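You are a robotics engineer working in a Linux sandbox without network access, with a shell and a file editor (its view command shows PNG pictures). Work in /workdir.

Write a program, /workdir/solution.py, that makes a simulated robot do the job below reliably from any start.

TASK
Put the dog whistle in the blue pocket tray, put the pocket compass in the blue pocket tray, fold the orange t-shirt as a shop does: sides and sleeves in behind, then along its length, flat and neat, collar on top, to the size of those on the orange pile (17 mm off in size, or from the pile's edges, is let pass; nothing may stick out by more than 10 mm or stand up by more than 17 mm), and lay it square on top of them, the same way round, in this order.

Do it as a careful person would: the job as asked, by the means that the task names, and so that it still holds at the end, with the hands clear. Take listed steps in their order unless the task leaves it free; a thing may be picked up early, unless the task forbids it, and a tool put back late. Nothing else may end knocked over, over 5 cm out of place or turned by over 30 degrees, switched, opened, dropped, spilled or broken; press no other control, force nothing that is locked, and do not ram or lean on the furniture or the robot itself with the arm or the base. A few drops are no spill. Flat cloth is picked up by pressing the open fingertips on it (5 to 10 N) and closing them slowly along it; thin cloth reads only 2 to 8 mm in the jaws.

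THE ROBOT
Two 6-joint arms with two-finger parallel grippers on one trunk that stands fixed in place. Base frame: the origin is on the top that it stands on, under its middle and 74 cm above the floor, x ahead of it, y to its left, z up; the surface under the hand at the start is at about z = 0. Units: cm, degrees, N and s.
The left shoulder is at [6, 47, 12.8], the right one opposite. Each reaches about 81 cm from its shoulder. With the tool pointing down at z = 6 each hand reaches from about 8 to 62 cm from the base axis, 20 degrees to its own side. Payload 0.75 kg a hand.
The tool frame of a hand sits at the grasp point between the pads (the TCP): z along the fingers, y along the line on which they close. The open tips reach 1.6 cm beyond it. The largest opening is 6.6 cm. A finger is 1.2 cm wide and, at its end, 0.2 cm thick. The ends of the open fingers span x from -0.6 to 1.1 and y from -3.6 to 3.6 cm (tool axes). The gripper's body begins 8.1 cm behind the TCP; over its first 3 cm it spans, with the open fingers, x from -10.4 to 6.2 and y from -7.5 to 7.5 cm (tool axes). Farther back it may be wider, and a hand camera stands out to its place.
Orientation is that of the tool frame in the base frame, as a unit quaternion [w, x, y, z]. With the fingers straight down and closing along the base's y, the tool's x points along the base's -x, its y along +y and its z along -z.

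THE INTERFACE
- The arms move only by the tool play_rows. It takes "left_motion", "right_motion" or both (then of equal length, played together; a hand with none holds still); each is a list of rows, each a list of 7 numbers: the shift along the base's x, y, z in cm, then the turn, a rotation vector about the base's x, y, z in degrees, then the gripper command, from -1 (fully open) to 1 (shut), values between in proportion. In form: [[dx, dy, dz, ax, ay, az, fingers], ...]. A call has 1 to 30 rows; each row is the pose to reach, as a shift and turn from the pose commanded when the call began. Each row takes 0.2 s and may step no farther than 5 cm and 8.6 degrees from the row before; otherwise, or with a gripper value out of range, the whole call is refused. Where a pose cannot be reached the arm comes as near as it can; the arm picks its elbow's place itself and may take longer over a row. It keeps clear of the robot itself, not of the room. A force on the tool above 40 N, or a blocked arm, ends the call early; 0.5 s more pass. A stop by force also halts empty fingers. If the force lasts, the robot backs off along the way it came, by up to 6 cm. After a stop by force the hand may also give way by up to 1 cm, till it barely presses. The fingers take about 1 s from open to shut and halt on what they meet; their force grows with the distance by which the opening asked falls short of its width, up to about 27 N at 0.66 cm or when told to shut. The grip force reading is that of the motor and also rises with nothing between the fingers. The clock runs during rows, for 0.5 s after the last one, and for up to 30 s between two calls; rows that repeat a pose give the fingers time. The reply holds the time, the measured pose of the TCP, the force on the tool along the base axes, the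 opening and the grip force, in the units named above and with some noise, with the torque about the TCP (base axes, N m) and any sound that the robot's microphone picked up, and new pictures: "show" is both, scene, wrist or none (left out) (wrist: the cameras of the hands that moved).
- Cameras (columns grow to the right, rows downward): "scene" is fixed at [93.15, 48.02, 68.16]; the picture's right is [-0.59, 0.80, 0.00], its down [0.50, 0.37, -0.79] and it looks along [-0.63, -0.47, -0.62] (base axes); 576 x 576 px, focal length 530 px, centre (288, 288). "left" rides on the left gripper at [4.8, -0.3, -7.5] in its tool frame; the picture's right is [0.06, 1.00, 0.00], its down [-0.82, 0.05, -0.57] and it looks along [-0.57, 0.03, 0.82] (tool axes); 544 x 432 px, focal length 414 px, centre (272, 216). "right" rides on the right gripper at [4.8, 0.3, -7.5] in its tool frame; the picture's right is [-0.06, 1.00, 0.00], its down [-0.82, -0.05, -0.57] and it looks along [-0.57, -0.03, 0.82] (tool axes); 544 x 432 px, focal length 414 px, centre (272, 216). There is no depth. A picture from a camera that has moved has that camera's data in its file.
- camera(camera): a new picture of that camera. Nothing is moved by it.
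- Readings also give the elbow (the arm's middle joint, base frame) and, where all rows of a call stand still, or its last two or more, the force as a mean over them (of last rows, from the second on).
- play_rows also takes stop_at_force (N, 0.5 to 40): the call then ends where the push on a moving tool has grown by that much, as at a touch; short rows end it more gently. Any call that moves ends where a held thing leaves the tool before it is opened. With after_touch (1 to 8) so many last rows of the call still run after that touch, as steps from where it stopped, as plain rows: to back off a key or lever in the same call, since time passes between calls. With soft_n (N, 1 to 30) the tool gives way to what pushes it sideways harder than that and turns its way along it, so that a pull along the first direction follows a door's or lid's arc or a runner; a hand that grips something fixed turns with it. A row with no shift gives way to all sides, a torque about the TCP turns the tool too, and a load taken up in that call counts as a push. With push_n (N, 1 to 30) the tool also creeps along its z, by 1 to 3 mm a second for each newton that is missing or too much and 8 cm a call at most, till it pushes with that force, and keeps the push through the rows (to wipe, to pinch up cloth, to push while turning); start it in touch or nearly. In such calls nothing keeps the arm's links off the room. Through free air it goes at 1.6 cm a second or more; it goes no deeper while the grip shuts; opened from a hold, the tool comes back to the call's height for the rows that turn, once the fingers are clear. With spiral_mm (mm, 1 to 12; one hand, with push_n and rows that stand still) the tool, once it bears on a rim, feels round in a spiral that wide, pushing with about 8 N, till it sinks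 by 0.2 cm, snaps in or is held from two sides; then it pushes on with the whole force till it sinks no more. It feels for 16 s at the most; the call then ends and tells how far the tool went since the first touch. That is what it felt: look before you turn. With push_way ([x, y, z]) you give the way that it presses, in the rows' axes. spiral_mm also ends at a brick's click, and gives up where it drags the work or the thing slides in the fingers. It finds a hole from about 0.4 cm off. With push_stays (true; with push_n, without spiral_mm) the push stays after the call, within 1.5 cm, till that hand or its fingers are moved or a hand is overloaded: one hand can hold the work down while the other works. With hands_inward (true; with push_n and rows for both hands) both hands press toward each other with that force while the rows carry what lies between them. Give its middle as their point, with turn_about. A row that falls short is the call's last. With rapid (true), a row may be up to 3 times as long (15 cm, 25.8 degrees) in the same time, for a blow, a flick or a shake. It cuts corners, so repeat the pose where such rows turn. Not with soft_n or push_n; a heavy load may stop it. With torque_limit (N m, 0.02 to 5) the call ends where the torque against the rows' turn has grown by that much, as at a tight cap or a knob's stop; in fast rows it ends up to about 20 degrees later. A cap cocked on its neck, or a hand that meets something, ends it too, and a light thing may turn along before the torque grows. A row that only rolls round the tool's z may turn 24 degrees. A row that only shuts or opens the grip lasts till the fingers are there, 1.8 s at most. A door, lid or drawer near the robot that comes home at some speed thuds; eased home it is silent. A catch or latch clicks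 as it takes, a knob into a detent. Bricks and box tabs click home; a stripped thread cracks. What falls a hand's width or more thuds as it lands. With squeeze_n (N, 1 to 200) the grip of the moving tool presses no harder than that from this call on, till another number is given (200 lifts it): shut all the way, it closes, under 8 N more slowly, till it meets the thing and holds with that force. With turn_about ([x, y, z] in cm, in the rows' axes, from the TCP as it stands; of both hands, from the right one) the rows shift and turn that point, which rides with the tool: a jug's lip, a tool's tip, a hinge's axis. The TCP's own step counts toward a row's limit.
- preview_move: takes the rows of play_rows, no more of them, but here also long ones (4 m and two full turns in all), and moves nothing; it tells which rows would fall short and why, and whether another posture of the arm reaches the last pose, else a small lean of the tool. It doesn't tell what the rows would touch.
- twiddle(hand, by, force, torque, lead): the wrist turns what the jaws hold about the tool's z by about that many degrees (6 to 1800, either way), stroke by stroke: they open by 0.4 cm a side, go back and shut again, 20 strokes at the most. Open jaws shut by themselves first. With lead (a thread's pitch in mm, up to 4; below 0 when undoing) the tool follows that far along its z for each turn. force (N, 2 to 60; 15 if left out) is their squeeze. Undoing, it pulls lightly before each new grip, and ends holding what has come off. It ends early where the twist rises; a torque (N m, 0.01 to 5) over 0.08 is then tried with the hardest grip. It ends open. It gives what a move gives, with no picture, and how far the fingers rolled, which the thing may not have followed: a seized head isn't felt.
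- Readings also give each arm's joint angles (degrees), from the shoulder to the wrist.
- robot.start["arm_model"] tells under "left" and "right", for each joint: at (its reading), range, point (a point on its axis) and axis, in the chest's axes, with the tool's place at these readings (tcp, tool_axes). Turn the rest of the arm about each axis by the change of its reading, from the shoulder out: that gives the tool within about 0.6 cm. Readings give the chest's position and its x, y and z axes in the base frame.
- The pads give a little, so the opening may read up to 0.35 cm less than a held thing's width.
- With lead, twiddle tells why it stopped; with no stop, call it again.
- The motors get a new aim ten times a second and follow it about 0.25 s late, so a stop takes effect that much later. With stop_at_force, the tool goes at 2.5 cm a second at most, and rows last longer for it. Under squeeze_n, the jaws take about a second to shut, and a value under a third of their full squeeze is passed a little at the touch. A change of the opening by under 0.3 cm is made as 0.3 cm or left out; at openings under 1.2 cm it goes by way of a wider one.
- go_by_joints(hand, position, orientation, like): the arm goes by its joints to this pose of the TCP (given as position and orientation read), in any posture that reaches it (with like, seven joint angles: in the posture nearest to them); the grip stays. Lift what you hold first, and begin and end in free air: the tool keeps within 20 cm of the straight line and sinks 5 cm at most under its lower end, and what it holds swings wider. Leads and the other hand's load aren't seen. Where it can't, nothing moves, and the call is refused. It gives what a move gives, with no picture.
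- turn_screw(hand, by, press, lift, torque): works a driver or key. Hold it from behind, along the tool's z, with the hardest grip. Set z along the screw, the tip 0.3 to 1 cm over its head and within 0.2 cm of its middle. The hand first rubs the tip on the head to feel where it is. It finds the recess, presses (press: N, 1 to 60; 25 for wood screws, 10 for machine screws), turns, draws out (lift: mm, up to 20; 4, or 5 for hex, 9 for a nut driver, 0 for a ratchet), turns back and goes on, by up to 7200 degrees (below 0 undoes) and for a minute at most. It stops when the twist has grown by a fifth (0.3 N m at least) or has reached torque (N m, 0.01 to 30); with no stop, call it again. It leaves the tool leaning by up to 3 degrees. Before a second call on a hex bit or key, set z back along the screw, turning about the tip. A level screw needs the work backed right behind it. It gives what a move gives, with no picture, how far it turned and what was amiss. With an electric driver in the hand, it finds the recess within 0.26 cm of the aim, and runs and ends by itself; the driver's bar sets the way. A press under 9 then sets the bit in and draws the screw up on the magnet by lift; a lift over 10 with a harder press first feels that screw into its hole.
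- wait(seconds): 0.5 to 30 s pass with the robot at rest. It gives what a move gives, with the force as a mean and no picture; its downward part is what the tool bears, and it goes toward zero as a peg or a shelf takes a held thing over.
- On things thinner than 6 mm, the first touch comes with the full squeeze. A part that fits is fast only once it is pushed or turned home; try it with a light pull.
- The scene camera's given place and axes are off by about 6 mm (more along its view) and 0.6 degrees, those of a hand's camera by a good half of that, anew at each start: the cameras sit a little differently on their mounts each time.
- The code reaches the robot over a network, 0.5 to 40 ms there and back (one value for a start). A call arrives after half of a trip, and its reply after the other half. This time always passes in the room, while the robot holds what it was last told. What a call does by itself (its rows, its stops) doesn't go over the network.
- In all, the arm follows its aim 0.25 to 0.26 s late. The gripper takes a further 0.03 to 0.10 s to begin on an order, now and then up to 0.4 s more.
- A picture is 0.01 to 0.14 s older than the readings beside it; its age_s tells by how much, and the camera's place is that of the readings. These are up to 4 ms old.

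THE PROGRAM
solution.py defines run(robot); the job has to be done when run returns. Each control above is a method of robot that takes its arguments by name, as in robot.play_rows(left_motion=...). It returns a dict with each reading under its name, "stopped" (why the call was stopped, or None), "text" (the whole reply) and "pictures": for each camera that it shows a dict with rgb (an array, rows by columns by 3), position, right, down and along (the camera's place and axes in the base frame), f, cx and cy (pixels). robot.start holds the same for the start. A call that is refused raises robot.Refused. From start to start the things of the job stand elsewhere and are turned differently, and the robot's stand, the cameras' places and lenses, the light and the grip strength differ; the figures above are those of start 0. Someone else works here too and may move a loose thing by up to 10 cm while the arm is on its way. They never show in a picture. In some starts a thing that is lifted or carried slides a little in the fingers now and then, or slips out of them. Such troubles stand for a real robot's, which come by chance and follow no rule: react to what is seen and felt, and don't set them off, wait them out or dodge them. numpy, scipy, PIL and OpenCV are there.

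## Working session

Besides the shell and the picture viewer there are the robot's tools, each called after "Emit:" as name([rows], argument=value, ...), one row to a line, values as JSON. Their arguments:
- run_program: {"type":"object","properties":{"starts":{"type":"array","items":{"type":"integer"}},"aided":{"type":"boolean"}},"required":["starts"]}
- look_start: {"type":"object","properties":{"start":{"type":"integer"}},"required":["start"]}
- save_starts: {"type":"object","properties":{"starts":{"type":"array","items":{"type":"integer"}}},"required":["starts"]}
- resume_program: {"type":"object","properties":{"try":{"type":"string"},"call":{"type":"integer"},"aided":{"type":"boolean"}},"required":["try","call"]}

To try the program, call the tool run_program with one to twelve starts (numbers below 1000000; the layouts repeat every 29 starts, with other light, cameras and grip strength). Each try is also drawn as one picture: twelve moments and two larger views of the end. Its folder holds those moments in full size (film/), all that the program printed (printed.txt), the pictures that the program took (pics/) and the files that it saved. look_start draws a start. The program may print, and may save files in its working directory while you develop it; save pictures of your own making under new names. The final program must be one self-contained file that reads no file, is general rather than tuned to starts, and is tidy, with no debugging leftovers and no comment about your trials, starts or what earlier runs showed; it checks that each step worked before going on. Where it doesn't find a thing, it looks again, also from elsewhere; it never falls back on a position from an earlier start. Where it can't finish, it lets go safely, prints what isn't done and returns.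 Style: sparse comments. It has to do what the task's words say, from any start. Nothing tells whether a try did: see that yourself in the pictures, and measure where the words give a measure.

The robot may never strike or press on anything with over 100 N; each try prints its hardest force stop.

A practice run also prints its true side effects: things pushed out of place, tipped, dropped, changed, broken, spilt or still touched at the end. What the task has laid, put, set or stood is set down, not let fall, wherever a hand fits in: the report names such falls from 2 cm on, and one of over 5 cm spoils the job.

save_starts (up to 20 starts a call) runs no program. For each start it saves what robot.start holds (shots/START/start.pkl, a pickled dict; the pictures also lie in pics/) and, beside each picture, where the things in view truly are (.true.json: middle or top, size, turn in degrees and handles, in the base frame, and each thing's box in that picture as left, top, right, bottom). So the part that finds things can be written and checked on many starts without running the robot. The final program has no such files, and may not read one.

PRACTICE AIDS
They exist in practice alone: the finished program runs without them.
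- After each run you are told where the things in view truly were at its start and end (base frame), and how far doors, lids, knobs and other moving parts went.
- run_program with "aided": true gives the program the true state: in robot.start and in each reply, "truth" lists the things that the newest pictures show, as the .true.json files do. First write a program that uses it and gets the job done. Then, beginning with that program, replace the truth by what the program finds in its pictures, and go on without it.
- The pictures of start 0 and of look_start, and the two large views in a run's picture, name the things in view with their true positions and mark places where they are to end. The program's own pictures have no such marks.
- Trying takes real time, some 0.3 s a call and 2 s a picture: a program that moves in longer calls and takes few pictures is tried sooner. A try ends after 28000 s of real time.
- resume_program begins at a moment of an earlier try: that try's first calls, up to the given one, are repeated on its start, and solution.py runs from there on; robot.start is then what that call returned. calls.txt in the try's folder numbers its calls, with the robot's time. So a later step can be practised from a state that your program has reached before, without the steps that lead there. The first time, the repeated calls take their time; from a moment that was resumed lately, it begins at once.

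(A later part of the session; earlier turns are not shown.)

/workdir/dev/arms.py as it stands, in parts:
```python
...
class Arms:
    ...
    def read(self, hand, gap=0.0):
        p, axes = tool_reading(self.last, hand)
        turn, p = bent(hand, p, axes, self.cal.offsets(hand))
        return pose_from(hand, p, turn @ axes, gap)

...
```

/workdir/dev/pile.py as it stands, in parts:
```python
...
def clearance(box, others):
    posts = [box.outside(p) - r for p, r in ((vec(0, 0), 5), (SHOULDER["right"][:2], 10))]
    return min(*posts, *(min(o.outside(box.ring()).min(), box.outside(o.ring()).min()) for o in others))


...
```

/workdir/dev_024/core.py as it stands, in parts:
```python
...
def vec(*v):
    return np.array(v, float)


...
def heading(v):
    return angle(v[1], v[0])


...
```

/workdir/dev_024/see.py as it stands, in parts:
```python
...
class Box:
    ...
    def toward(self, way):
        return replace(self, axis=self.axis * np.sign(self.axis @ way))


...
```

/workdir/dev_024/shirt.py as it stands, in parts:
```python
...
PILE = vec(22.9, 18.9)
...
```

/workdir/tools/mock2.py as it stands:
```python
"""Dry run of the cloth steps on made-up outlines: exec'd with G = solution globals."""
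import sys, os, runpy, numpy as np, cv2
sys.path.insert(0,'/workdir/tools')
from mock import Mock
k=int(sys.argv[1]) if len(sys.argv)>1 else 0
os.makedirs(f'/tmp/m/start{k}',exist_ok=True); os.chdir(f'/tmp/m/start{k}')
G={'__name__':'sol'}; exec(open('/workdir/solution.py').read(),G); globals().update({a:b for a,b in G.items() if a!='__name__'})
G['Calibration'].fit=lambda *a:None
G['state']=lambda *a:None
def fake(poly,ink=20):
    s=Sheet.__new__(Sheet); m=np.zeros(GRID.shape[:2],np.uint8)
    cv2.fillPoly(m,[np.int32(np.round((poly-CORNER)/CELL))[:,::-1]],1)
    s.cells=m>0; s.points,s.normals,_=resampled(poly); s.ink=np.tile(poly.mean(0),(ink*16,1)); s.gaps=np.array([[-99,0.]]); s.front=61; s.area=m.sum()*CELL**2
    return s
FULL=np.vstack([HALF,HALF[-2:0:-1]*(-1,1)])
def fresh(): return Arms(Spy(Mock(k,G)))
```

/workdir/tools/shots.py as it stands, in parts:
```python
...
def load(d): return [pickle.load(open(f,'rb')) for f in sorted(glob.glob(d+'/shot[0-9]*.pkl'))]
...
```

```bash
cd /workdir; cat tools/close.py; cat tools/dry.py; OMP_NUM_THREADS=1 python tools/close.py view/a.png 4 027 29,30,31,32,34,37,38,39,40,41,49,56
```

```text
"""close.py OUT COLS RUN STARTS [tag]: large top view in the true pile's frame with both pile outlines and the true marks"""
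exec(open('/workdir/tools/lib.py').read())
out,cols,run,starts=sys.argv[1:5];name=sys.argv[5] if len(sys.argv)>5 else 'back';ims=[];labs=[];px=float(os.environ.get('PX',.06))
for d in dirs(run,starts):
    S=load(d);g=[s for s in S if s['tag']==name and s['cam']!='scene']
    if len(g)<2: continue
    g=g[-2:] if name=='back' else g[:2]
    T=[t for s in g for t in s['truth'] or [] if t['name']=='orange t-shirt'][0]
    P={round(t['centre'][2]):Box(vec(*t['centre'][:2]),along(t['yaw']-90),PILE) for s in g for t in s['truth'] or [] if t['name'].startswith('folded')}
    box=P[3]
    a,b=np.meshgrid(np.arange(13.5,-14,-px),np.arange(12.5,-12.5,-px),indexing='ij')
    G=box.centre+a[...,None]*box.axis+b[...,None]*left_of(box.axis)
    sh=[shot_of(s) for s in g]
    im=[cv2.remap(s.rgb,*np.moveaxis(s.cam.pixel(G,5.4).astype(np.float32),-1,0),cv2.INTER_CUBIC) for s in sh]
    im=np.where((b>0)[...,None],*(im if sh[0].cam.p[1]>sh[1].cam.p[1] else im[::-1])).astype(np.float32)
    im=np.uint8(np.clip(im+1.5*(blur(im,1.2)-blur(im,10)),0,255)).copy()
    uv=lambda p:tuple(np.int32(((12.5,13.5)-box.local(np.asarray(p)[:2])[::-1])/px))
    for z,c in((3,(0,0,255)),(1,(0,160,0))):
        if z in P:
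            for p in Lie(P[z].centre,heading(P[z].axis)).place(FOLDED[0])[::2]: cv2.circle(im,uv(p),1,c,-1)
    cv2.polylines(im,[np.array([uv(p) for p in box.ring()])],True,(255,255,255))
    for n,p in zip('HHSSN',T['own_corners']+[T['neck']]): cv2.putText(im,n,tuple(np.add(uv(p),(-4,4))),0,.4,(0,0,0))
    for p in T['corners']: cv2.circle(im,uv(p),3,(0,0,0),1)
    ims.append(im);labs.append(d.split('/')[-1].replace('_start','/')+f" top {T['top_z']-4.2:.1f}")
contact(ims,out,int(cols),None,labs)
"""dry.py K LAYOUTS: reach check of the cloth steps on made-up outlines"""
exec(open('/workdir/tools/mock2.py').read())
import time,pickle,io,contextlib
G['log']=lambda *a:None;G['stereo']=lambda *a:None;G['true_shirt']=lambda *a:None
L=pickle.load(open('/workdir/tools/layouts.pkl','rb'))
def T(name,f):
    A=fresh();A.obstacles={'pile':(pile,4.2),'tray':(tray,2.8)};A.go(parked(*HANDS));buf=io.StringIO()
    try:
        with contextlib.redirect_stdout(buf): f(A)
        s=[int(l.split()[2]) for l in buf.getvalue().splitlines() if 'strain' in l]
        return f'{name}:strain{max(s)}' if s and max(s)>4 else ''
    except Exception as e: return name+' FAIL '+repr(e)
W=WIDTH/2
for K in map(int,sys.argv[2].split(',')):
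    if K not in L or None in L[K]: continue
    pile,tray=(Box(**b) for b in L[K]);pile=replace(pile.toward(vec(1,0)),size=PILE)
    site=Site(pile,tray,{12:54,13:48,14:57,20:56,23:51}.get(K,61.5));lie=site.spread();bench=site.bench();out=[]
    ends=[]
    def cross(A):
        A.move({'left':facing('left',vec(34,45,3),gap=0),'right':facing('right',vec(34,2,3),gap=0)});lay_crosswise(A,site,45);ends.extend(tips_of(A.aim[h])[:2] for h in HANDS)
    out.append(T('cross',cross))
    def repinch(A):
        l,r=ends;take(A,{'left':Grip(l,vec(.3,-.95)),'right':Grip(l+47*along(-46),along(160))},40)
    out.append(T('repinch',repinch))
    far=Lie(vec(6,12),0);sh=fake(far.place(FULL),0)
    out.append(T('hem',lambda A:lay_by_hem(A,lie,two_handed(A,flat_hem(sh)[1:]))))
    up=fake(lie.place(FULL));up.ink=np.tile(lie.place((0,15)),(300,1))
    def flip(A):
        n,step,*a=next_lay(A,site,up,[],[]);out.append('up:'+n);step(A,*a)
        l2=Lie(vec(bench.top[0],14),180);u2=fake(l2.place(FULL));u2.ink=np.tile(l2.place((0,15)),(300,1));n,step,*a=next_lay(A,site,u2,["hem"],[]);out.append(n+str(a[1].edge if n=='shake' else ''))
    if K in(0,13): out.append(T('flip',flip))
    out.append(T('right',lambda A:fold_right(A,site,fake(lie.place(FULL)),lie)))
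    half=np.vstack([HALF,[(-W,43),(-W,2),(-5.4,0),(-3,1)]])
    out.append(T('left',lambda A:fold_left(A,site,fake(bench.place(half)),bench)))
    sh=fake(bench.place(np.array([(5.4,0),(W,2),(W,44),(-W,44),(-W,2),(-5.4,0)])));strip=as_strip(sh,site)
    out.append(T('len',lambda A:fold_length(A,site,sh,strip)))
    sh=fake(bench.place(np.array([(5.4,0),(8.9,2),(8.9,21.5),(-8.9,21.5),(-8.9,2),(-5.4,0)])));packet=as_packet(sh,site)
    g=Box(packet.point(packet.size[0]/2+14,0),-packet.axis,PILE);g=replace(g,axis=turned_toward(pile,g.axis,19).axis)
    stops=[pile,*route(pile,g,[tray,packet])];cl=min(clearance(between(a,b,t),[tray,packet]) for a,b in zip(stops,stops[1:]) for t in np.linspace(.1,1,12))
    out.append(T('slide',lambda A:slide_pile(A,pile,g,[tray,packet])))
    out.append(T('lay',lambda A:(A.obstacles.pop('pile'),lay_on_pile(A,sh,packet,g,0.05))))
    back=[]
    def home(A):
        G['top_view']=lambda A,b:(b.centre[None],True);back.append(take_home(A,site,g));t=A.clock();pat_down(A,back[0]);out.append('pat%.0fs'%(A.clock()-t))
    out.append(T('home',home))
    stops=[g,*route(g,back[0],[tray])];c2=min(clearance(between(a,b,t),[tray]) for a,b in zip(stops,stops[1:]) for t in np.linspace(.1,1,12))
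    print(K,'ends',*ends,'clear %.1f %.1f'%(cl,c2),'shift',back[0].centre-pile.centre,*filter(None,out),flush=True)
```

View /workdir/view/a.png

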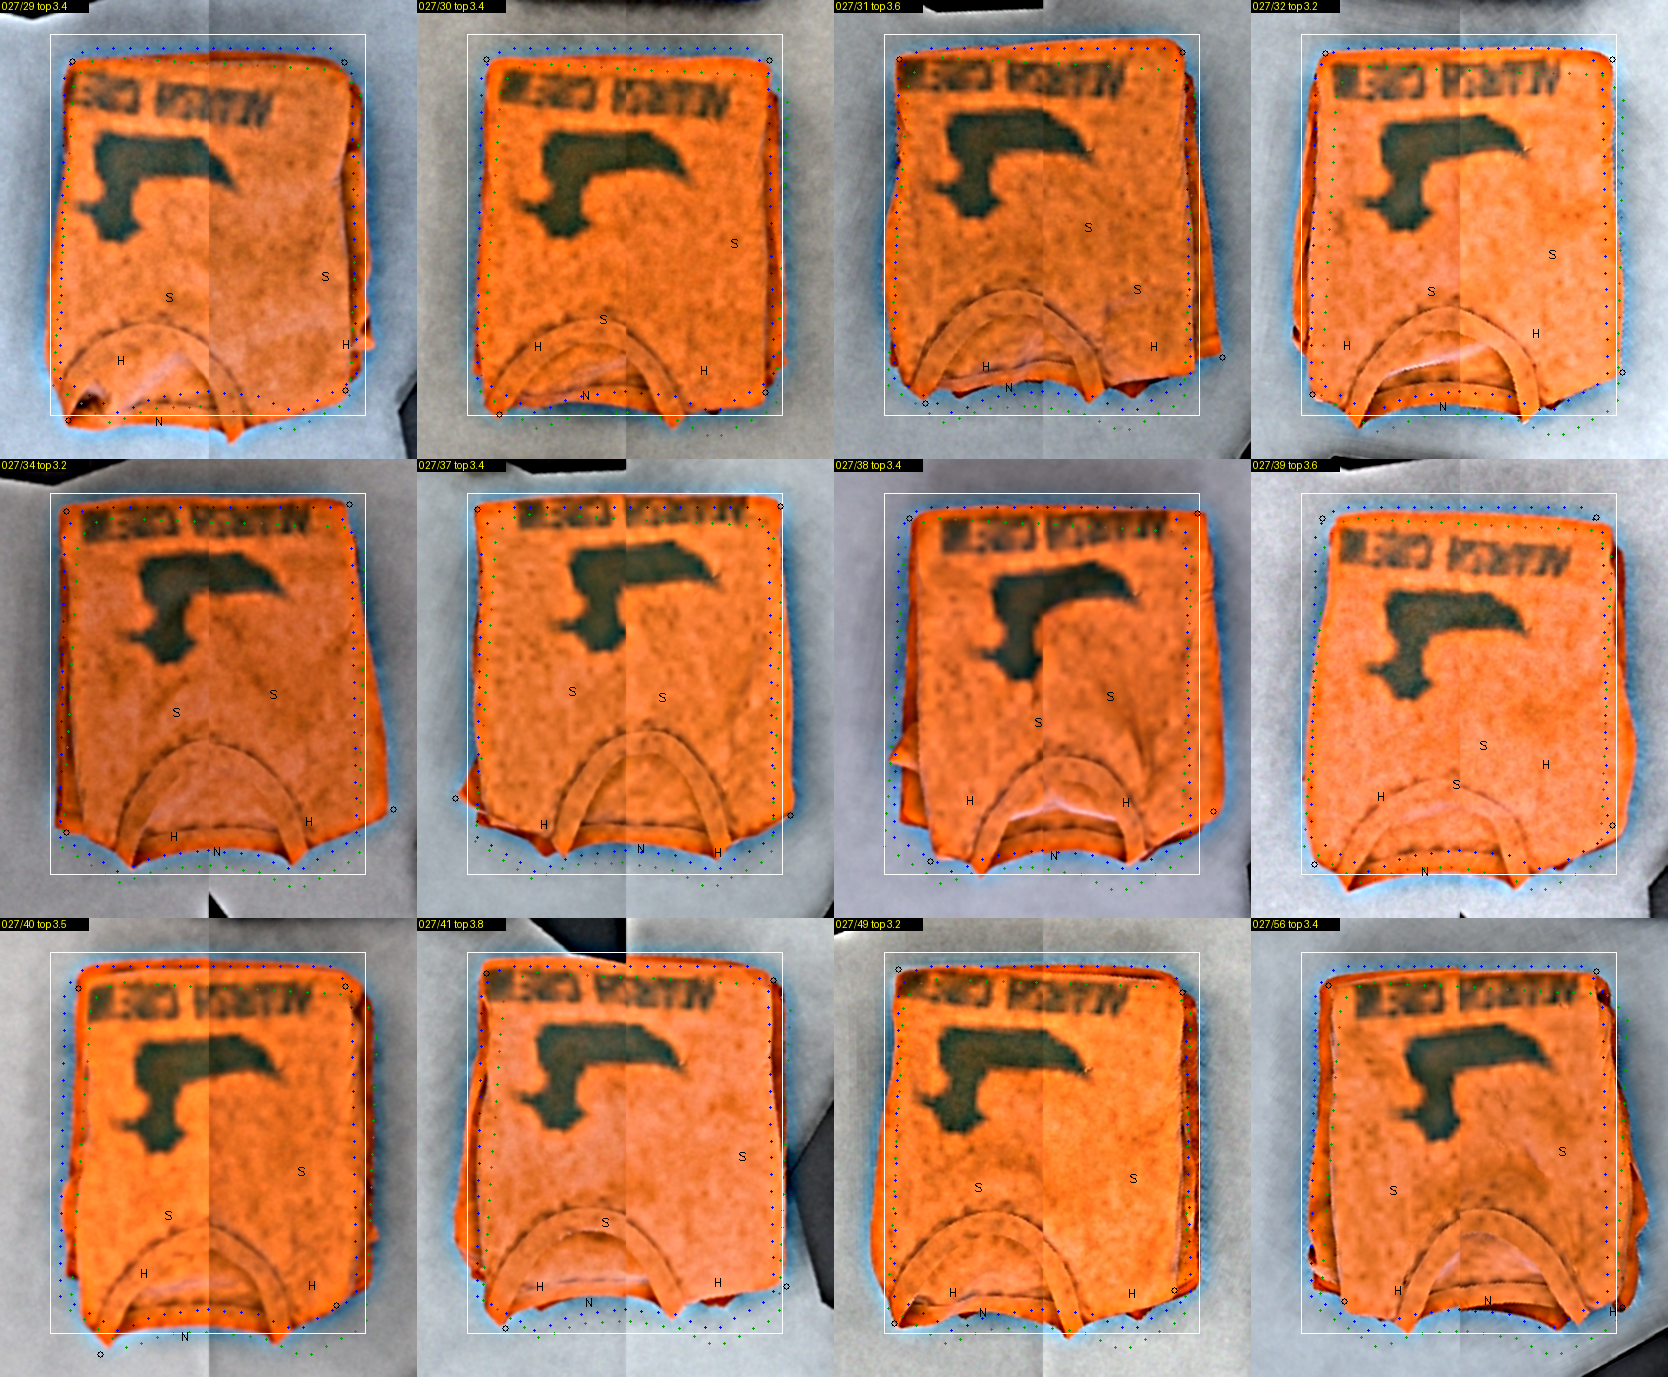

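```bash
cd /workdir; cat tools/slack.py tools/edges2.py; S=29,30,31,32,34,37,38,39,40,41,49,56; OMP_NUM_THREADS=1 python tools/slack.py 027 $S; OMP_NUM_THREADS=1 python tools/edges2.py 027 $S
```

```text
"""slack.py RUN STARTS: sleeve grips against the resulting edges"""
exec(open('/workdir/tools/lib.py').read())
np.set_printoptions(precision=1,suppress=True,linewidth=250,formatter={'float':lambda v:'%5.1f'%v})
for d in dirs(sys.argv[1],sys.argv[2]):
    S=load(d);tags=list(dict.fromkeys(s['tag'] for s in S));pile=true_pile(S[12]);txt=open(d+'/log.txt').read()
    def sheet(t,z):
        g=[s for s in S if s['tag']==t and s['cam']!='scene'][:4]
        return Sheet([shot_of(s) for s in g],pile,70,z),vec(*[x for s in g for x in s['truth'] or [] if x['name']=='orange t-shirt'][0]['neck'][:2])
    lies={k:[Lie(vec(*map(float,m[0].split())),float(m[1])) for m in re.findall(r'fold_%s Sheet\([^)]*\) Lie\(\[([^]]*)\] (-?\d+)'%k,txt)] for k in('right','left')}
    for i,t in enumerate(tags):
        if t.startswith('right') or t.startswith('left'):
            kind=t.rstrip('0123456789');lie=lies[kind][int(t[len(kind):])-1];side=1 if kind=='left' else -1
            a,N0=sheet(tags[i-1],.4);b,N=sheet(t,.4 if side<0 else 1.)
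            g=side_grips(a,lie,side)[0];g={h:lie.local(x.edge) for h,x in g.items()};P=GRID[b.cells]
            e=np.array([[f(P[np.abs(N[0]+1-P[:,0]-v)<2,1]) for v in (10,38)] for f in(np.min,np.max)])
            if side<0: print(d[-2:],t,'u',*g.values(),'lie y %.1f N0 %.1f'%(lie.top[1],lie.local(N0)[0]),'-> N y %.1f'%N[1],'R',e[0],'hem centre %.1f'%(e[1,1]-15.75))
            else: print(d[-2:],'                  ',t,'u',*g.values(),'right_edge',vec(*right_edge(a,lie)),'-> width',e[1]-e[0])
"""edges2.py RUN STARTS: world y of both edges against the true neck, for spread, half and strip of the last go"""
exec(open('/workdir/tools/lib.py').read())
np.set_printoptions(precision=1,suppress=True,linewidth=250,formatter={'float':lambda v:'%5.1f'%v})
VS=(4,7,12,20,30,39);R={'right':[],'left':[]}
for d in dirs(sys.argv[1],sys.argv[2]):
    S=load(d);tags=list(dict.fromkeys(s['tag'] for s in S))
    pile=true_pile(S[12])
    for kind,z in(('right',.4),('left',1.)):
        ts=[t for t in tags if t.startswith(kind)]
        if not ts: continue
        g=[s for s in S if s['tag']==ts[-1] and s['cam']!='scene'][:4]
        T=[t for s in g for t in s['truth'] or [] if t['name']=='orange t-shirt']
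        if not T: continue
        sh=Sheet([shot_of(s) for s in g],pile,70,z);N=vec(*T[0]['neck'][:2]);P=GRID[sh.cells]
        e=np.array([[f(P[np.abs(N[0]+1-P[:,0]-v)<.6,1]) for v in VS] for f in(np.min,np.max)])
        print(d[-2:],kind[0],'N',N,'R',e[0]-N[1],'L',e[1]-N[1],'Rworld',e[0]);R[kind].append(e-N[1])
for k,v in R.items(): print(k,*np.mean(v,0),'sd',*np.std(v,0))
29 right1 u [-21.7  13.1] [-14.5  42.9] lie y 5.6 N0 -0.0 -> N y 1.5 R [ -9.0  -8.8] hem centre 0.5
29                    left1 u [ 23.4  14.3] [ 14.6  42.9] right_edge [ -9.5  -9.0] -> width [ 17.2  16.5]
30 right1 u [-19.4  11.6] [-16.1  43.3] lie y 13.2 N0 1.0 -> N y 1.9 R [ -8.5  -9.0] hem centre 0.0
30                    left1 u [ 22.5  13.7] [ 15.5  42.4] right_edge [ -9.2  -8.7] -> width [ 17.0  16.0]
31 right1 u [-15.9   9.2] [-14.7  41.8] lie y 1.2 N0 0.2 -> N y 0.7 R [ -9.8 -10.5] hem centre -0.8
31                    left1 u [ 21.9  13.3] [ 14.3  42.8] right_edge [ -9.8  -9.1] -> width [ 18.0  16.0]
32 right1 u [-18.2  10.8] [-15.2  43.3] lie y 2.7 N0 0.7 -> N y 1.7 R [ -9.2 -10.0] hem centre -1.0
32                    left1 u [ 22.3  13.6] [ 14.8  42.3] right_edge [-10.2  -9.1] -> width [ 18.0  15.8]
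34 right1 u [-21.5  13.0] [-15.6  43.5] lie y 5.9 N0 0.2 -> N y 0.7 R [ -9.5  -9.8] hem centre -0.2
34                    left1 u [ 19.6  11.7] [ 15.4  42.4] right_edge [ -9.8  -9.4] -> width [ 18.2  16.0]
37 right1 u [-23.4  14.3] [-14.6  43.9] lie y 7.7 N0 -0.2 -> N y 0.3 R [ -8.8  -9.5] hem centre -1.2
37                    left1 u [ 18.4  10.9] [ 14.7  41.2] right_edge [ -8.7  -8.4] -> width [ 18.2  16.5]
38 right1 u [-19.6  11.7] [-15.4  43.3] lie y 9.5 N0 0.5 -> N y 3.6 R [ -9.8  -9.5] hem centre 0.0
38 right2 u [-19.2  11.5] [-14.8  43.6] lie y 9.2 N0 1.1 -> N y 2.3 R [ -9.8  -9.5] hem centre -0.8
38 right3 u [-19.6  11.7] [-15.3  42.0] lie y 9.1 N0 1.0 -> N y 1.9 R [ -9.8  -9.8] hem centre -0.2
38                    left1 u [ 19.2  11.5] [ 15.3  42.0] right_edge [ -9.4  -9.0] -> width [ 18.0  16.2]
39 right1 u [-17.6  10.3] [-14.8  42.8] lie y 3.8 N0 1.9 -> N y 3.6 R [ -9.5 -10.2] hem centre -1.0
39                    left1 u [ 20.0  12.0] [ 14.9  42.5] right_edge [ -9.5  -8.9] -> width [ 18.5  16.0]
40 right1 u [-18.6  11.0] [-15.2  43.2] lie y 12.3 N0 0.7 -> N y 1.6 R [ -9.5  -9.8] hem centre -0.2
40                    left1 u [ 22.3  13.6] [ 15.2  42.2] right_edge [ -9.7  -8.8] -> width [ 16.8  15.5]
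41 right1 u [-18.0  10.6] [-15.2  42.5] lie y 9.3 N0 1.2 -> N y 2.5 R [ -8.8  -9.2] hem centre 0.8
41                    left1 u [ 23.8  14.5] [ 15.2  42.9] right_edge [ -8.4  -8.9] -> width [ 17.2  16.2]
49 right1 u [-21.9  13.3] [-15.2  42.8] lie y 7.6 N0 0.5 -> N y 2.4 R [ -9.0  -9.2] hem centre 0.0
49                    left1 u [ 22.7  13.8] [ 15.4  41.8] right_edge [-10.3  -8.8] -> width [ 17.5  15.8]
56 right1 u [-22.5  13.7] [-14.9  43.2] lie y 6.5 N0 -1.9 -> N y -1.6 R [-10.0  -9.2] hem centre -0.8
56                    left1 u [ 22.7  13.8] [ 15.0  42.9] right_edge [ -8.4  -8.8] -> width [ 17.2  16.2]
29 r N [ 54.8   1.5] R [-10.5 -10.5 -10.2 -10.0 -10.2 -10.2] L [ 10.5  17.2  24.5  16.5  15.5  14.5] Rworld [ -9.0  -9.0  -8.8  -8.5  -8.8  -8.8]
29 l N [ 55.1   1.2] R [ -9.9 -10.2 -10.2  -9.4  -9.7  -9.7] L [  6.5   6.8   6.5   6.8   6.8   6.5] Rworld [ -8.8  -9.0  -9.0  -8.2  -8.5  -8.5]
30 r N [ 55.2   1.9] R [-10.7 -10.4 -10.4 -10.2 -10.7 -10.7] L [ 11.8  17.4  23.1  18.4  14.1  13.6] Rworld [ -8.8  -8.5  -8.5  -8.2  -8.8  -8.8]
30 l N [ 55.1   1.8] R [-11.1 -10.8 -10.8 -10.3 -10.3 -10.3] L [  6.0   6.2   6.0   6.0   5.7   5.7] Rworld [ -9.2  -9.0  -9.0  -8.5  -8.5  -8.5]
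31 r N [ 54.4   0.7] R [-10.7 -10.7 -10.4 -10.7 -10.9 -11.2] L [ 11.8  19.3  21.8  16.1  15.1  13.8] Rworld [-10.0 -10.0  -9.8 -10.0 -10.2 -10.5]
31 l N [ 54.4  -0.1] R [-10.9 -10.7 -10.2  -9.7  -9.7  -9.4] L [  6.8   7.6   7.3   7.3   6.8   6.3] Rworld [-11.0 -10.8 -10.2  -9.8  -9.8  -9.5]
32 r N [ 55.5   1.7] R [-10.4 -10.7 -10.9 -11.2 -11.4 -11.7] L [ 11.8  16.6  23.8  18.6  13.8  12.8] Rworld [ -8.8  -9.0  -9.2  -9.5  -9.8 -10.0]
32 l N [ 55.7   1.7] R [-10.4 -10.7 -10.7 -10.7 -10.7 -10.7] L [  7.0   7.3   7.0   6.3   5.3   4.8] Rworld [ -8.8  -9.0  -9.0  -9.0  -9.0  -9.0]
34 r N [ 54.7   0.7] R [-10.2 -10.2  -9.9  -9.9 -10.4 -10.4] L [ 13.3  19.1  20.1  15.1  14.8  14.8] Rworld [ -9.5  -9.5  -9.2  -9.2  -9.8  -9.8]
34 l N [ 54.5  -0.7] R [ -9.6  -9.6  -9.3  -8.6  -8.1  -7.5] L [  8.2   8.4   8.4   8.7   8.4   8.2] Rworld [-10.2 -10.2 -10.0  -9.2  -8.8  -8.2]
37 r N [ 54.7   0.3] R [ -9.3  -9.1  -9.1  -9.1  -9.3  -9.8] L [ 12.4  17.4  18.2  14.9  14.4  13.9] Rworld [ -9.0  -8.8  -8.8  -8.8  -9.0  -9.5]
37 l N [ 54.9  -0.2] R [ -9.1  -8.8  -8.8  -8.6  -8.6  -9.1] L [  9.4   9.4   9.4   9.2   8.2   7.5] Rworld [ -9.2  -9.0  -9.0  -8.8  -8.8  -9.2]
38 r N [ 54.9   1.9] R [-10.9 -11.2 -11.7 -11.7 -11.9 -11.4] L [ 13.6  17.9  17.1  13.6  13.6  13.6] Rworld [ -9.0  -9.2  -9.8  -9.8 -10.0  -9.5]
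38 l N [ 55.3   0.4] R [-10.9 -11.2 -10.7 -10.2  -9.9  -9.2] L [  6.8   6.8   7.1   7.1   7.1   6.8] Rworld [-10.5 -10.8 -10.2  -9.8  -9.5  -8.8]
39 r N [ 55.3   3.6] R [-12.3 -13.1 -13.1 -13.1 -13.6 -13.8] L [ 10.2  14.7  18.1  12.4  11.7  10.9] Rworld [ -8.8  -9.5  -9.5  -9.5 -10.0 -10.2]
39 l N [ 55.4   1.9] R [-12.2 -12.7 -12.4 -11.9 -11.7 -11.4] L [  5.3   5.6   5.8   5.6   5.1   4.3] Rworld [-10.2 -10.8 -10.5 -10.0  -9.8  -9.5]
40 r N [ 54.0   1.6] R [-10.8 -11.1 -11.1 -11.1 -11.1 -11.3] L [ 14.7  19.6  22.6  14.4  14.2  13.9] Rworld [ -9.2  -9.5  -9.5  -9.5  -9.5  -9.8]
40 l N [ 54.7   1.5] R [-10.8 -10.8 -10.8 -10.5 -10.8 -10.8] L [  6.0   6.0   6.0   5.8   5.0   4.5] Rworld [ -9.2  -9.2  -9.2  -9.0  -9.2  -9.2]
41 r N [ 53.4   2.5] R [-11.2 -11.5 -11.2 -11.2 -11.8 -11.8] L [ 16.0  21.2  22.0  14.8  14.5  13.8] Rworld [ -8.8  -9.0  -8.8  -8.8  -9.2  -9.2]
41 l N [ 54.1   2.6] R [-11.3 -11.6 -11.3 -11.1 -11.3 -11.1] L [  5.7   5.7   5.7   5.7   5.4   5.2] Rworld [ -8.8  -9.0  -8.8  -8.5  -8.8  -8.5]
49 r N [ 54.6   2.4] R [-11.2 -11.2 -11.4 -11.7 -11.7 -11.7] L [ 11.3  16.6  23.9  18.9  14.1  13.1] Rworld [ -8.8  -8.8  -9.0  -9.2  -9.2  -9.2]
49 l N [ 54.2   2.1] R [-10.8 -11.1 -11.1 -10.8 -10.8 -10.8] L [  6.4   6.4   6.2   5.9   5.4   4.9] Rworld [ -8.8  -9.0  -9.0  -8.8  -8.8  -8.8]
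56 r N [ 54.9  -1.6] R [ -7.2  -8.4  -8.2  -8.2  -7.9  -7.4] L [ 13.3  21.4  24.6  17.1  16.9  16.6] Rworld [ -8.8 -10.0  -9.8  -9.8  -9.5  -9.0]
56 l N [ 54.6  -2.0] R [ -7.8  -8.0  -7.8  -7.5  -7.2  -6.8] L [  8.8   8.8   9.0   9.2   9.5   9.5] Rworld [ -9.8 -10.0  -9.8  -9.5  -9.2  -8.8]
right [-10.5 -10.7 -10.6 -10.7 -10.9 -11.0] [ 12.6  18.2  21.7  15.9  14.4  13.8] sd [  1.2   1.1   1.2   1.3   1.4   1.5] [  1.6   1.9   2.5   2.0   1.2   1.3]
left [-10.4 -10.5 -10.3  -9.9  -9.9  -9.7] [  6.9   7.1   7.0   7.0   6.6   6.2] sd [  1.1   1.2   1.2   1.2   1.3   1.4] [  1.2   1.2   1.2   1.3   1.4   1.5]
```

```bash
cd /workdir; cp -r dev dev_027; grep -n "^\*" runs/027_start56/log.txt | tail -14; OMP_NUM_THREADS=1 python - <<'E'
exec(open('/workdir/tools/lib.py').read())
import pickle
L=pickle.load(open('/workdir/tools/layouts.pkl','rb'))
for K in sorted(L):
    if None in L[K]: print(K,None); continue
    pile,tray=(Box(**b) for b in L[K]);pile=replace(pile.toward(vec(1,0)),size=PILE)
    print(K,pile.centre.round(0),round(heading(pile.axis)),'tray',tray.centre.round(0),'gap %.1f'%clearance(pile,[tray]))
E
sed -n 1,91p dev/see.py
```

```text
199:* t=386.6 as_packet Sheet(area 363 ink 0) -> Box([45.3 -1.8] 179 [21.6 17.5])
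203:* t=387.9 see_pile Box([ 22.6 -27.3] 22 [22.9 18.9]) -> Box([ 22.6 -27.3] 22 [22.9 18.9])
207:* t=391.2 slide_pile Box([ 22.6 -27.3] 22 [22.9 18.9]) Box([20.5 -1.2] 3 [22.9 18.9]) (Box([ 46.9 -33.8] 96 [15.2 10.1]) Box([45.3 -1.8] 179 [21.6 17.5])) -> None
210:* t=404.4 see_pile Box([20.5 -1.2] 3 [22.9 18.9]) -> Box([20.9 -1.2] 5 [22.9 18.9])
211:* t=391.2 bring_pile Box([ 22.6 -27.3] 22 [22.9 18.9]) Box([20.5 -1.2] 3 [22.9 18.9]) (Box([ 46.9 -33.8] 96 [15.2 10.1]) Box([45.3 -1.8] 179 [21.6 17.5])) -> Box([20.9 -1.2] 5 [22.9 18.9])
219:* t=408.1 lay_on_pile Sheet(area 363 ink 0) Box([45.3 -1.8] 179 [21.6 17.5]) Box([20.9 -1.2] 5 [22.9 18.9]) 0.4 -> None
223:* t=435.9 misfit Box([20.9 -1.2] 5 [22.9 18.9]) -> 1.2
229:* stereo piled
236:* t=448.9 slide_pile Box([20.9 -1.2] 5 [22.9 18.9]) Box([ 24.7 -26.3] 13 [22.9 18.9]) (Box([ 46.9 -33.8] 96 [15.2 10.1])) 5.6 6 -> None
243:* t=466.8 slide_pile Box([ 24.8 -24.9] 13 [22.9 18.9]) Box([ 23.1 -28.2] 21 [22.9 18.9]) (Box([ 46.9 -33.8] 96 [15.2 10.1])) 5.6 6 -> None
247:* t=448.9 take_home Box([20.9 -1.2] 5 [22.9 18.9]) -> Box([ 23.5 -27.4] 21 [22.9 18.9])
252:* t=481.1 pat_down Box([ 23.5 -27.4] 21 [22.9 18.9]) -> None
258:* stereo back
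266:* t=502.2 give_up_hold -> None
0 [ 24. -27.] -13 tray [ 51. -25.] gap 3.7
1 None
2 [ 29. -32.] -16 tray [ 52. -32.] gap 1.2
3 [ 32. -48.] 11 tray [ 53. -46.] gap 3.6
4 None
5 [ 25. -28.] -15 tray [ 51. -23.] gap 4.1
6 [ 24. -28.] -20 tray [ 46. -23.] gap 2.7
7 [ 32. -28.] -30 tray [ 54. -26.] gap 2.2
8 [ 31. -31.] -16 tray [ 52. -32.] gap 2.3
9 [ 23. -27.] -18 tray [ 50. -25.] gap 4.5
10 [ 24. -28.] -11 tray [ 49. -31.] gap 2.2
11 [ 28. -25.] 12 tray [ 49. -27.] gap 3.6
12 [ 15. -28.] -24 tray [ 41. -25.] gap 1.7
13 [  6. -24.] -5 tray [ 28. -37.] gap 3.5
14 [ 16. -22.] -17 tray [ 40. -37.] gap 4.6
15 [ 31. -31.] 12 tray [ 54. -27.] gap 5.9
16 [ 22. -26.] -4 tray [ 50. -32.] gap 3.0
18 [ 31. -37.] 12 tray [ 53. -32.] gap 4.6
19 None
20 [ 21. -23.] -14 tray [ 47. -30.] gap 7.0
21 [ 31. -27.] 3 tray [ 52. -28.] gap 1.7
22 [ 30. -27.] 13 tray [ 51. -30.] gap 2.4
23 [ 11. -21.] 18 tray [ 37. -21.] gap 3.3
24 [ 32. -52.] -3 tray [ 53. -48.] gap 2.8
25 [ 30. -26.] 13 tray [ 52. -32.] gap 3.4
26 [ 29. -24.] -3 tray [ 52. -29.] gap 4.3
27 [ 22. -27.] 22 tray [ 47. -33.] gap 1.3
28 [ 31. -45.] -2 tray [ 52. -45.] gap 3.7

def pieces(mask, least=1):
    labels, count = ndimage.label(mask)
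    sizes = np.bincount(labels.ravel(), minlength=count + 1)
    return [labels == i for i in np.argsort(-sizes) if i and sizes[i] >= least]


def filled(mask):
    hull = np.zeros(mask.shape, np.uint8)
    cv2.fillConvexPoly(hull, cv2.convexHull(cv2.findNonZero(mask.astype(np.uint8))), 1)
    return hull > 0


def footprint(shot, mask, height):
    """The table cells under an upright thing of this height with this silhouette."""
    return (shot.cam.plan(mask, 0.1 * height) > 0.5) & (shot.cam.plan(mask, 0.9 * height) > 0.5)


@dataclass(frozen=True)
class Box:
    centre: np.ndarray
    axis: np.ndarray
    size: np.ndarray

    def local(self, points):
        return (points - self.centre) @ np.array([self.axis, left_of(self.axis)]).T

    def point(self, ahead, aside):
        return self.centre + ahead * self.axis + aside * left_of(self.axis)

    def outside(self, points):
        return (np.abs(self.local(points)) - self.size / 2).max(-1)

    def ring(self):
        corners = [self.point(*(self.size / 2 * s)) for s in ((1, 1), (1, -1), (-1, -1), (-1, 1))]
        return np.vstack([np.linspace(a, b, 10, endpoint=False) for a, b in zip(corners, np.roll(corners, -1, 0))])

    def toward(self, way):
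        return replace(self, axis=self.axis * np.sign(self.axis @ way))


def box_round(points):
    centre, size, turn = cv2.minAreaRect(np.float32(points))
    return Box(vec(*centre), along(turn + 90 * (size[1] > size[0])), vec(max(size), min(size)))


def sightings(shot, kind):
    """Footprints of all that is wholly in view and looks like a thing of this kind."""
    if kind == "whistle":
        mask, height, areas = shot.dark() & (np.abs(shot.tint).max(-1) < 0.3), 1.8, (2.5, 13)
    elif kind == "compass":
        mask, height, areas = grown(grown(shot.brass() | ((shot.grey > 0.2) & grown(shot.brass(), 12)), 2), -2), 1.8, (11, 27)
    else:
        mask, height, areas = grown(grown(shot.blue(), 4), -4), 2.8, (110, 210)
    hidden, cloth, found = shot.hidden(), grown(shot.orange(), 4), []
    for piece in pieces(mask, 25)[:12]:
        if (piece & hidden).sum() > 0.012 * piece.sum() or (kind != "tray" and (piece & cloth).sum() > 0.2 * piece.sum()):
            continue
        cells = footprint(shot, piece if kind == "whistle" else filled(piece), height)
        if areas[0] < cells.sum() * CELL ** 2 < areas[1] and box_round(GRID[cells]).size[0] < 2.2 * areas[1] ** 0.5:
            found.append(cells)
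    return found


def middle(cells):
    return GRID[cells].mean(0)


def agreed(shots, kind, table):
    """The sighting that most others agree with."""
    found = [c for s in shots for c in sightings(s, kind) if table.holds(middle(c))]
    if not found:
        return None
    spots = np.array([middle(c) for c in found])
    return found[int(np.argmax([np.exp(-np.linalg.norm(spots - p, axis=1) / 2).sum() for p in spots]))]


class Table:
    def __init__(self, shots):
        bare = sum(s.cam.plan(grown(s.bare(), 3)) for s in shots)
        other = sum(s.cam.plan(~(grown(s.bare(), 6) | s.hidden() | s.orange() | s.blue())) for s in shots)
        score = np.cumsum((bare - other)[:, np.abs(GRID[0, :, 1]) < 45].sum(1))
        self.edge = GRID[int(score.argmax()), 0, 0]

    def holds(self, p):
        return -6 < p[0] < self.edge and abs(p[1]) < 70 and norm(p) > 7


def orange_cells(shots, z):
    seen = sum(s.cam.plan(~s.hidden(), z) for s in shots)
    return sum(s.cam.plan(s.cloth() & ~s.hidden(), z) for s in shots) > 0.6 * np.maximum(seen, 1)
```

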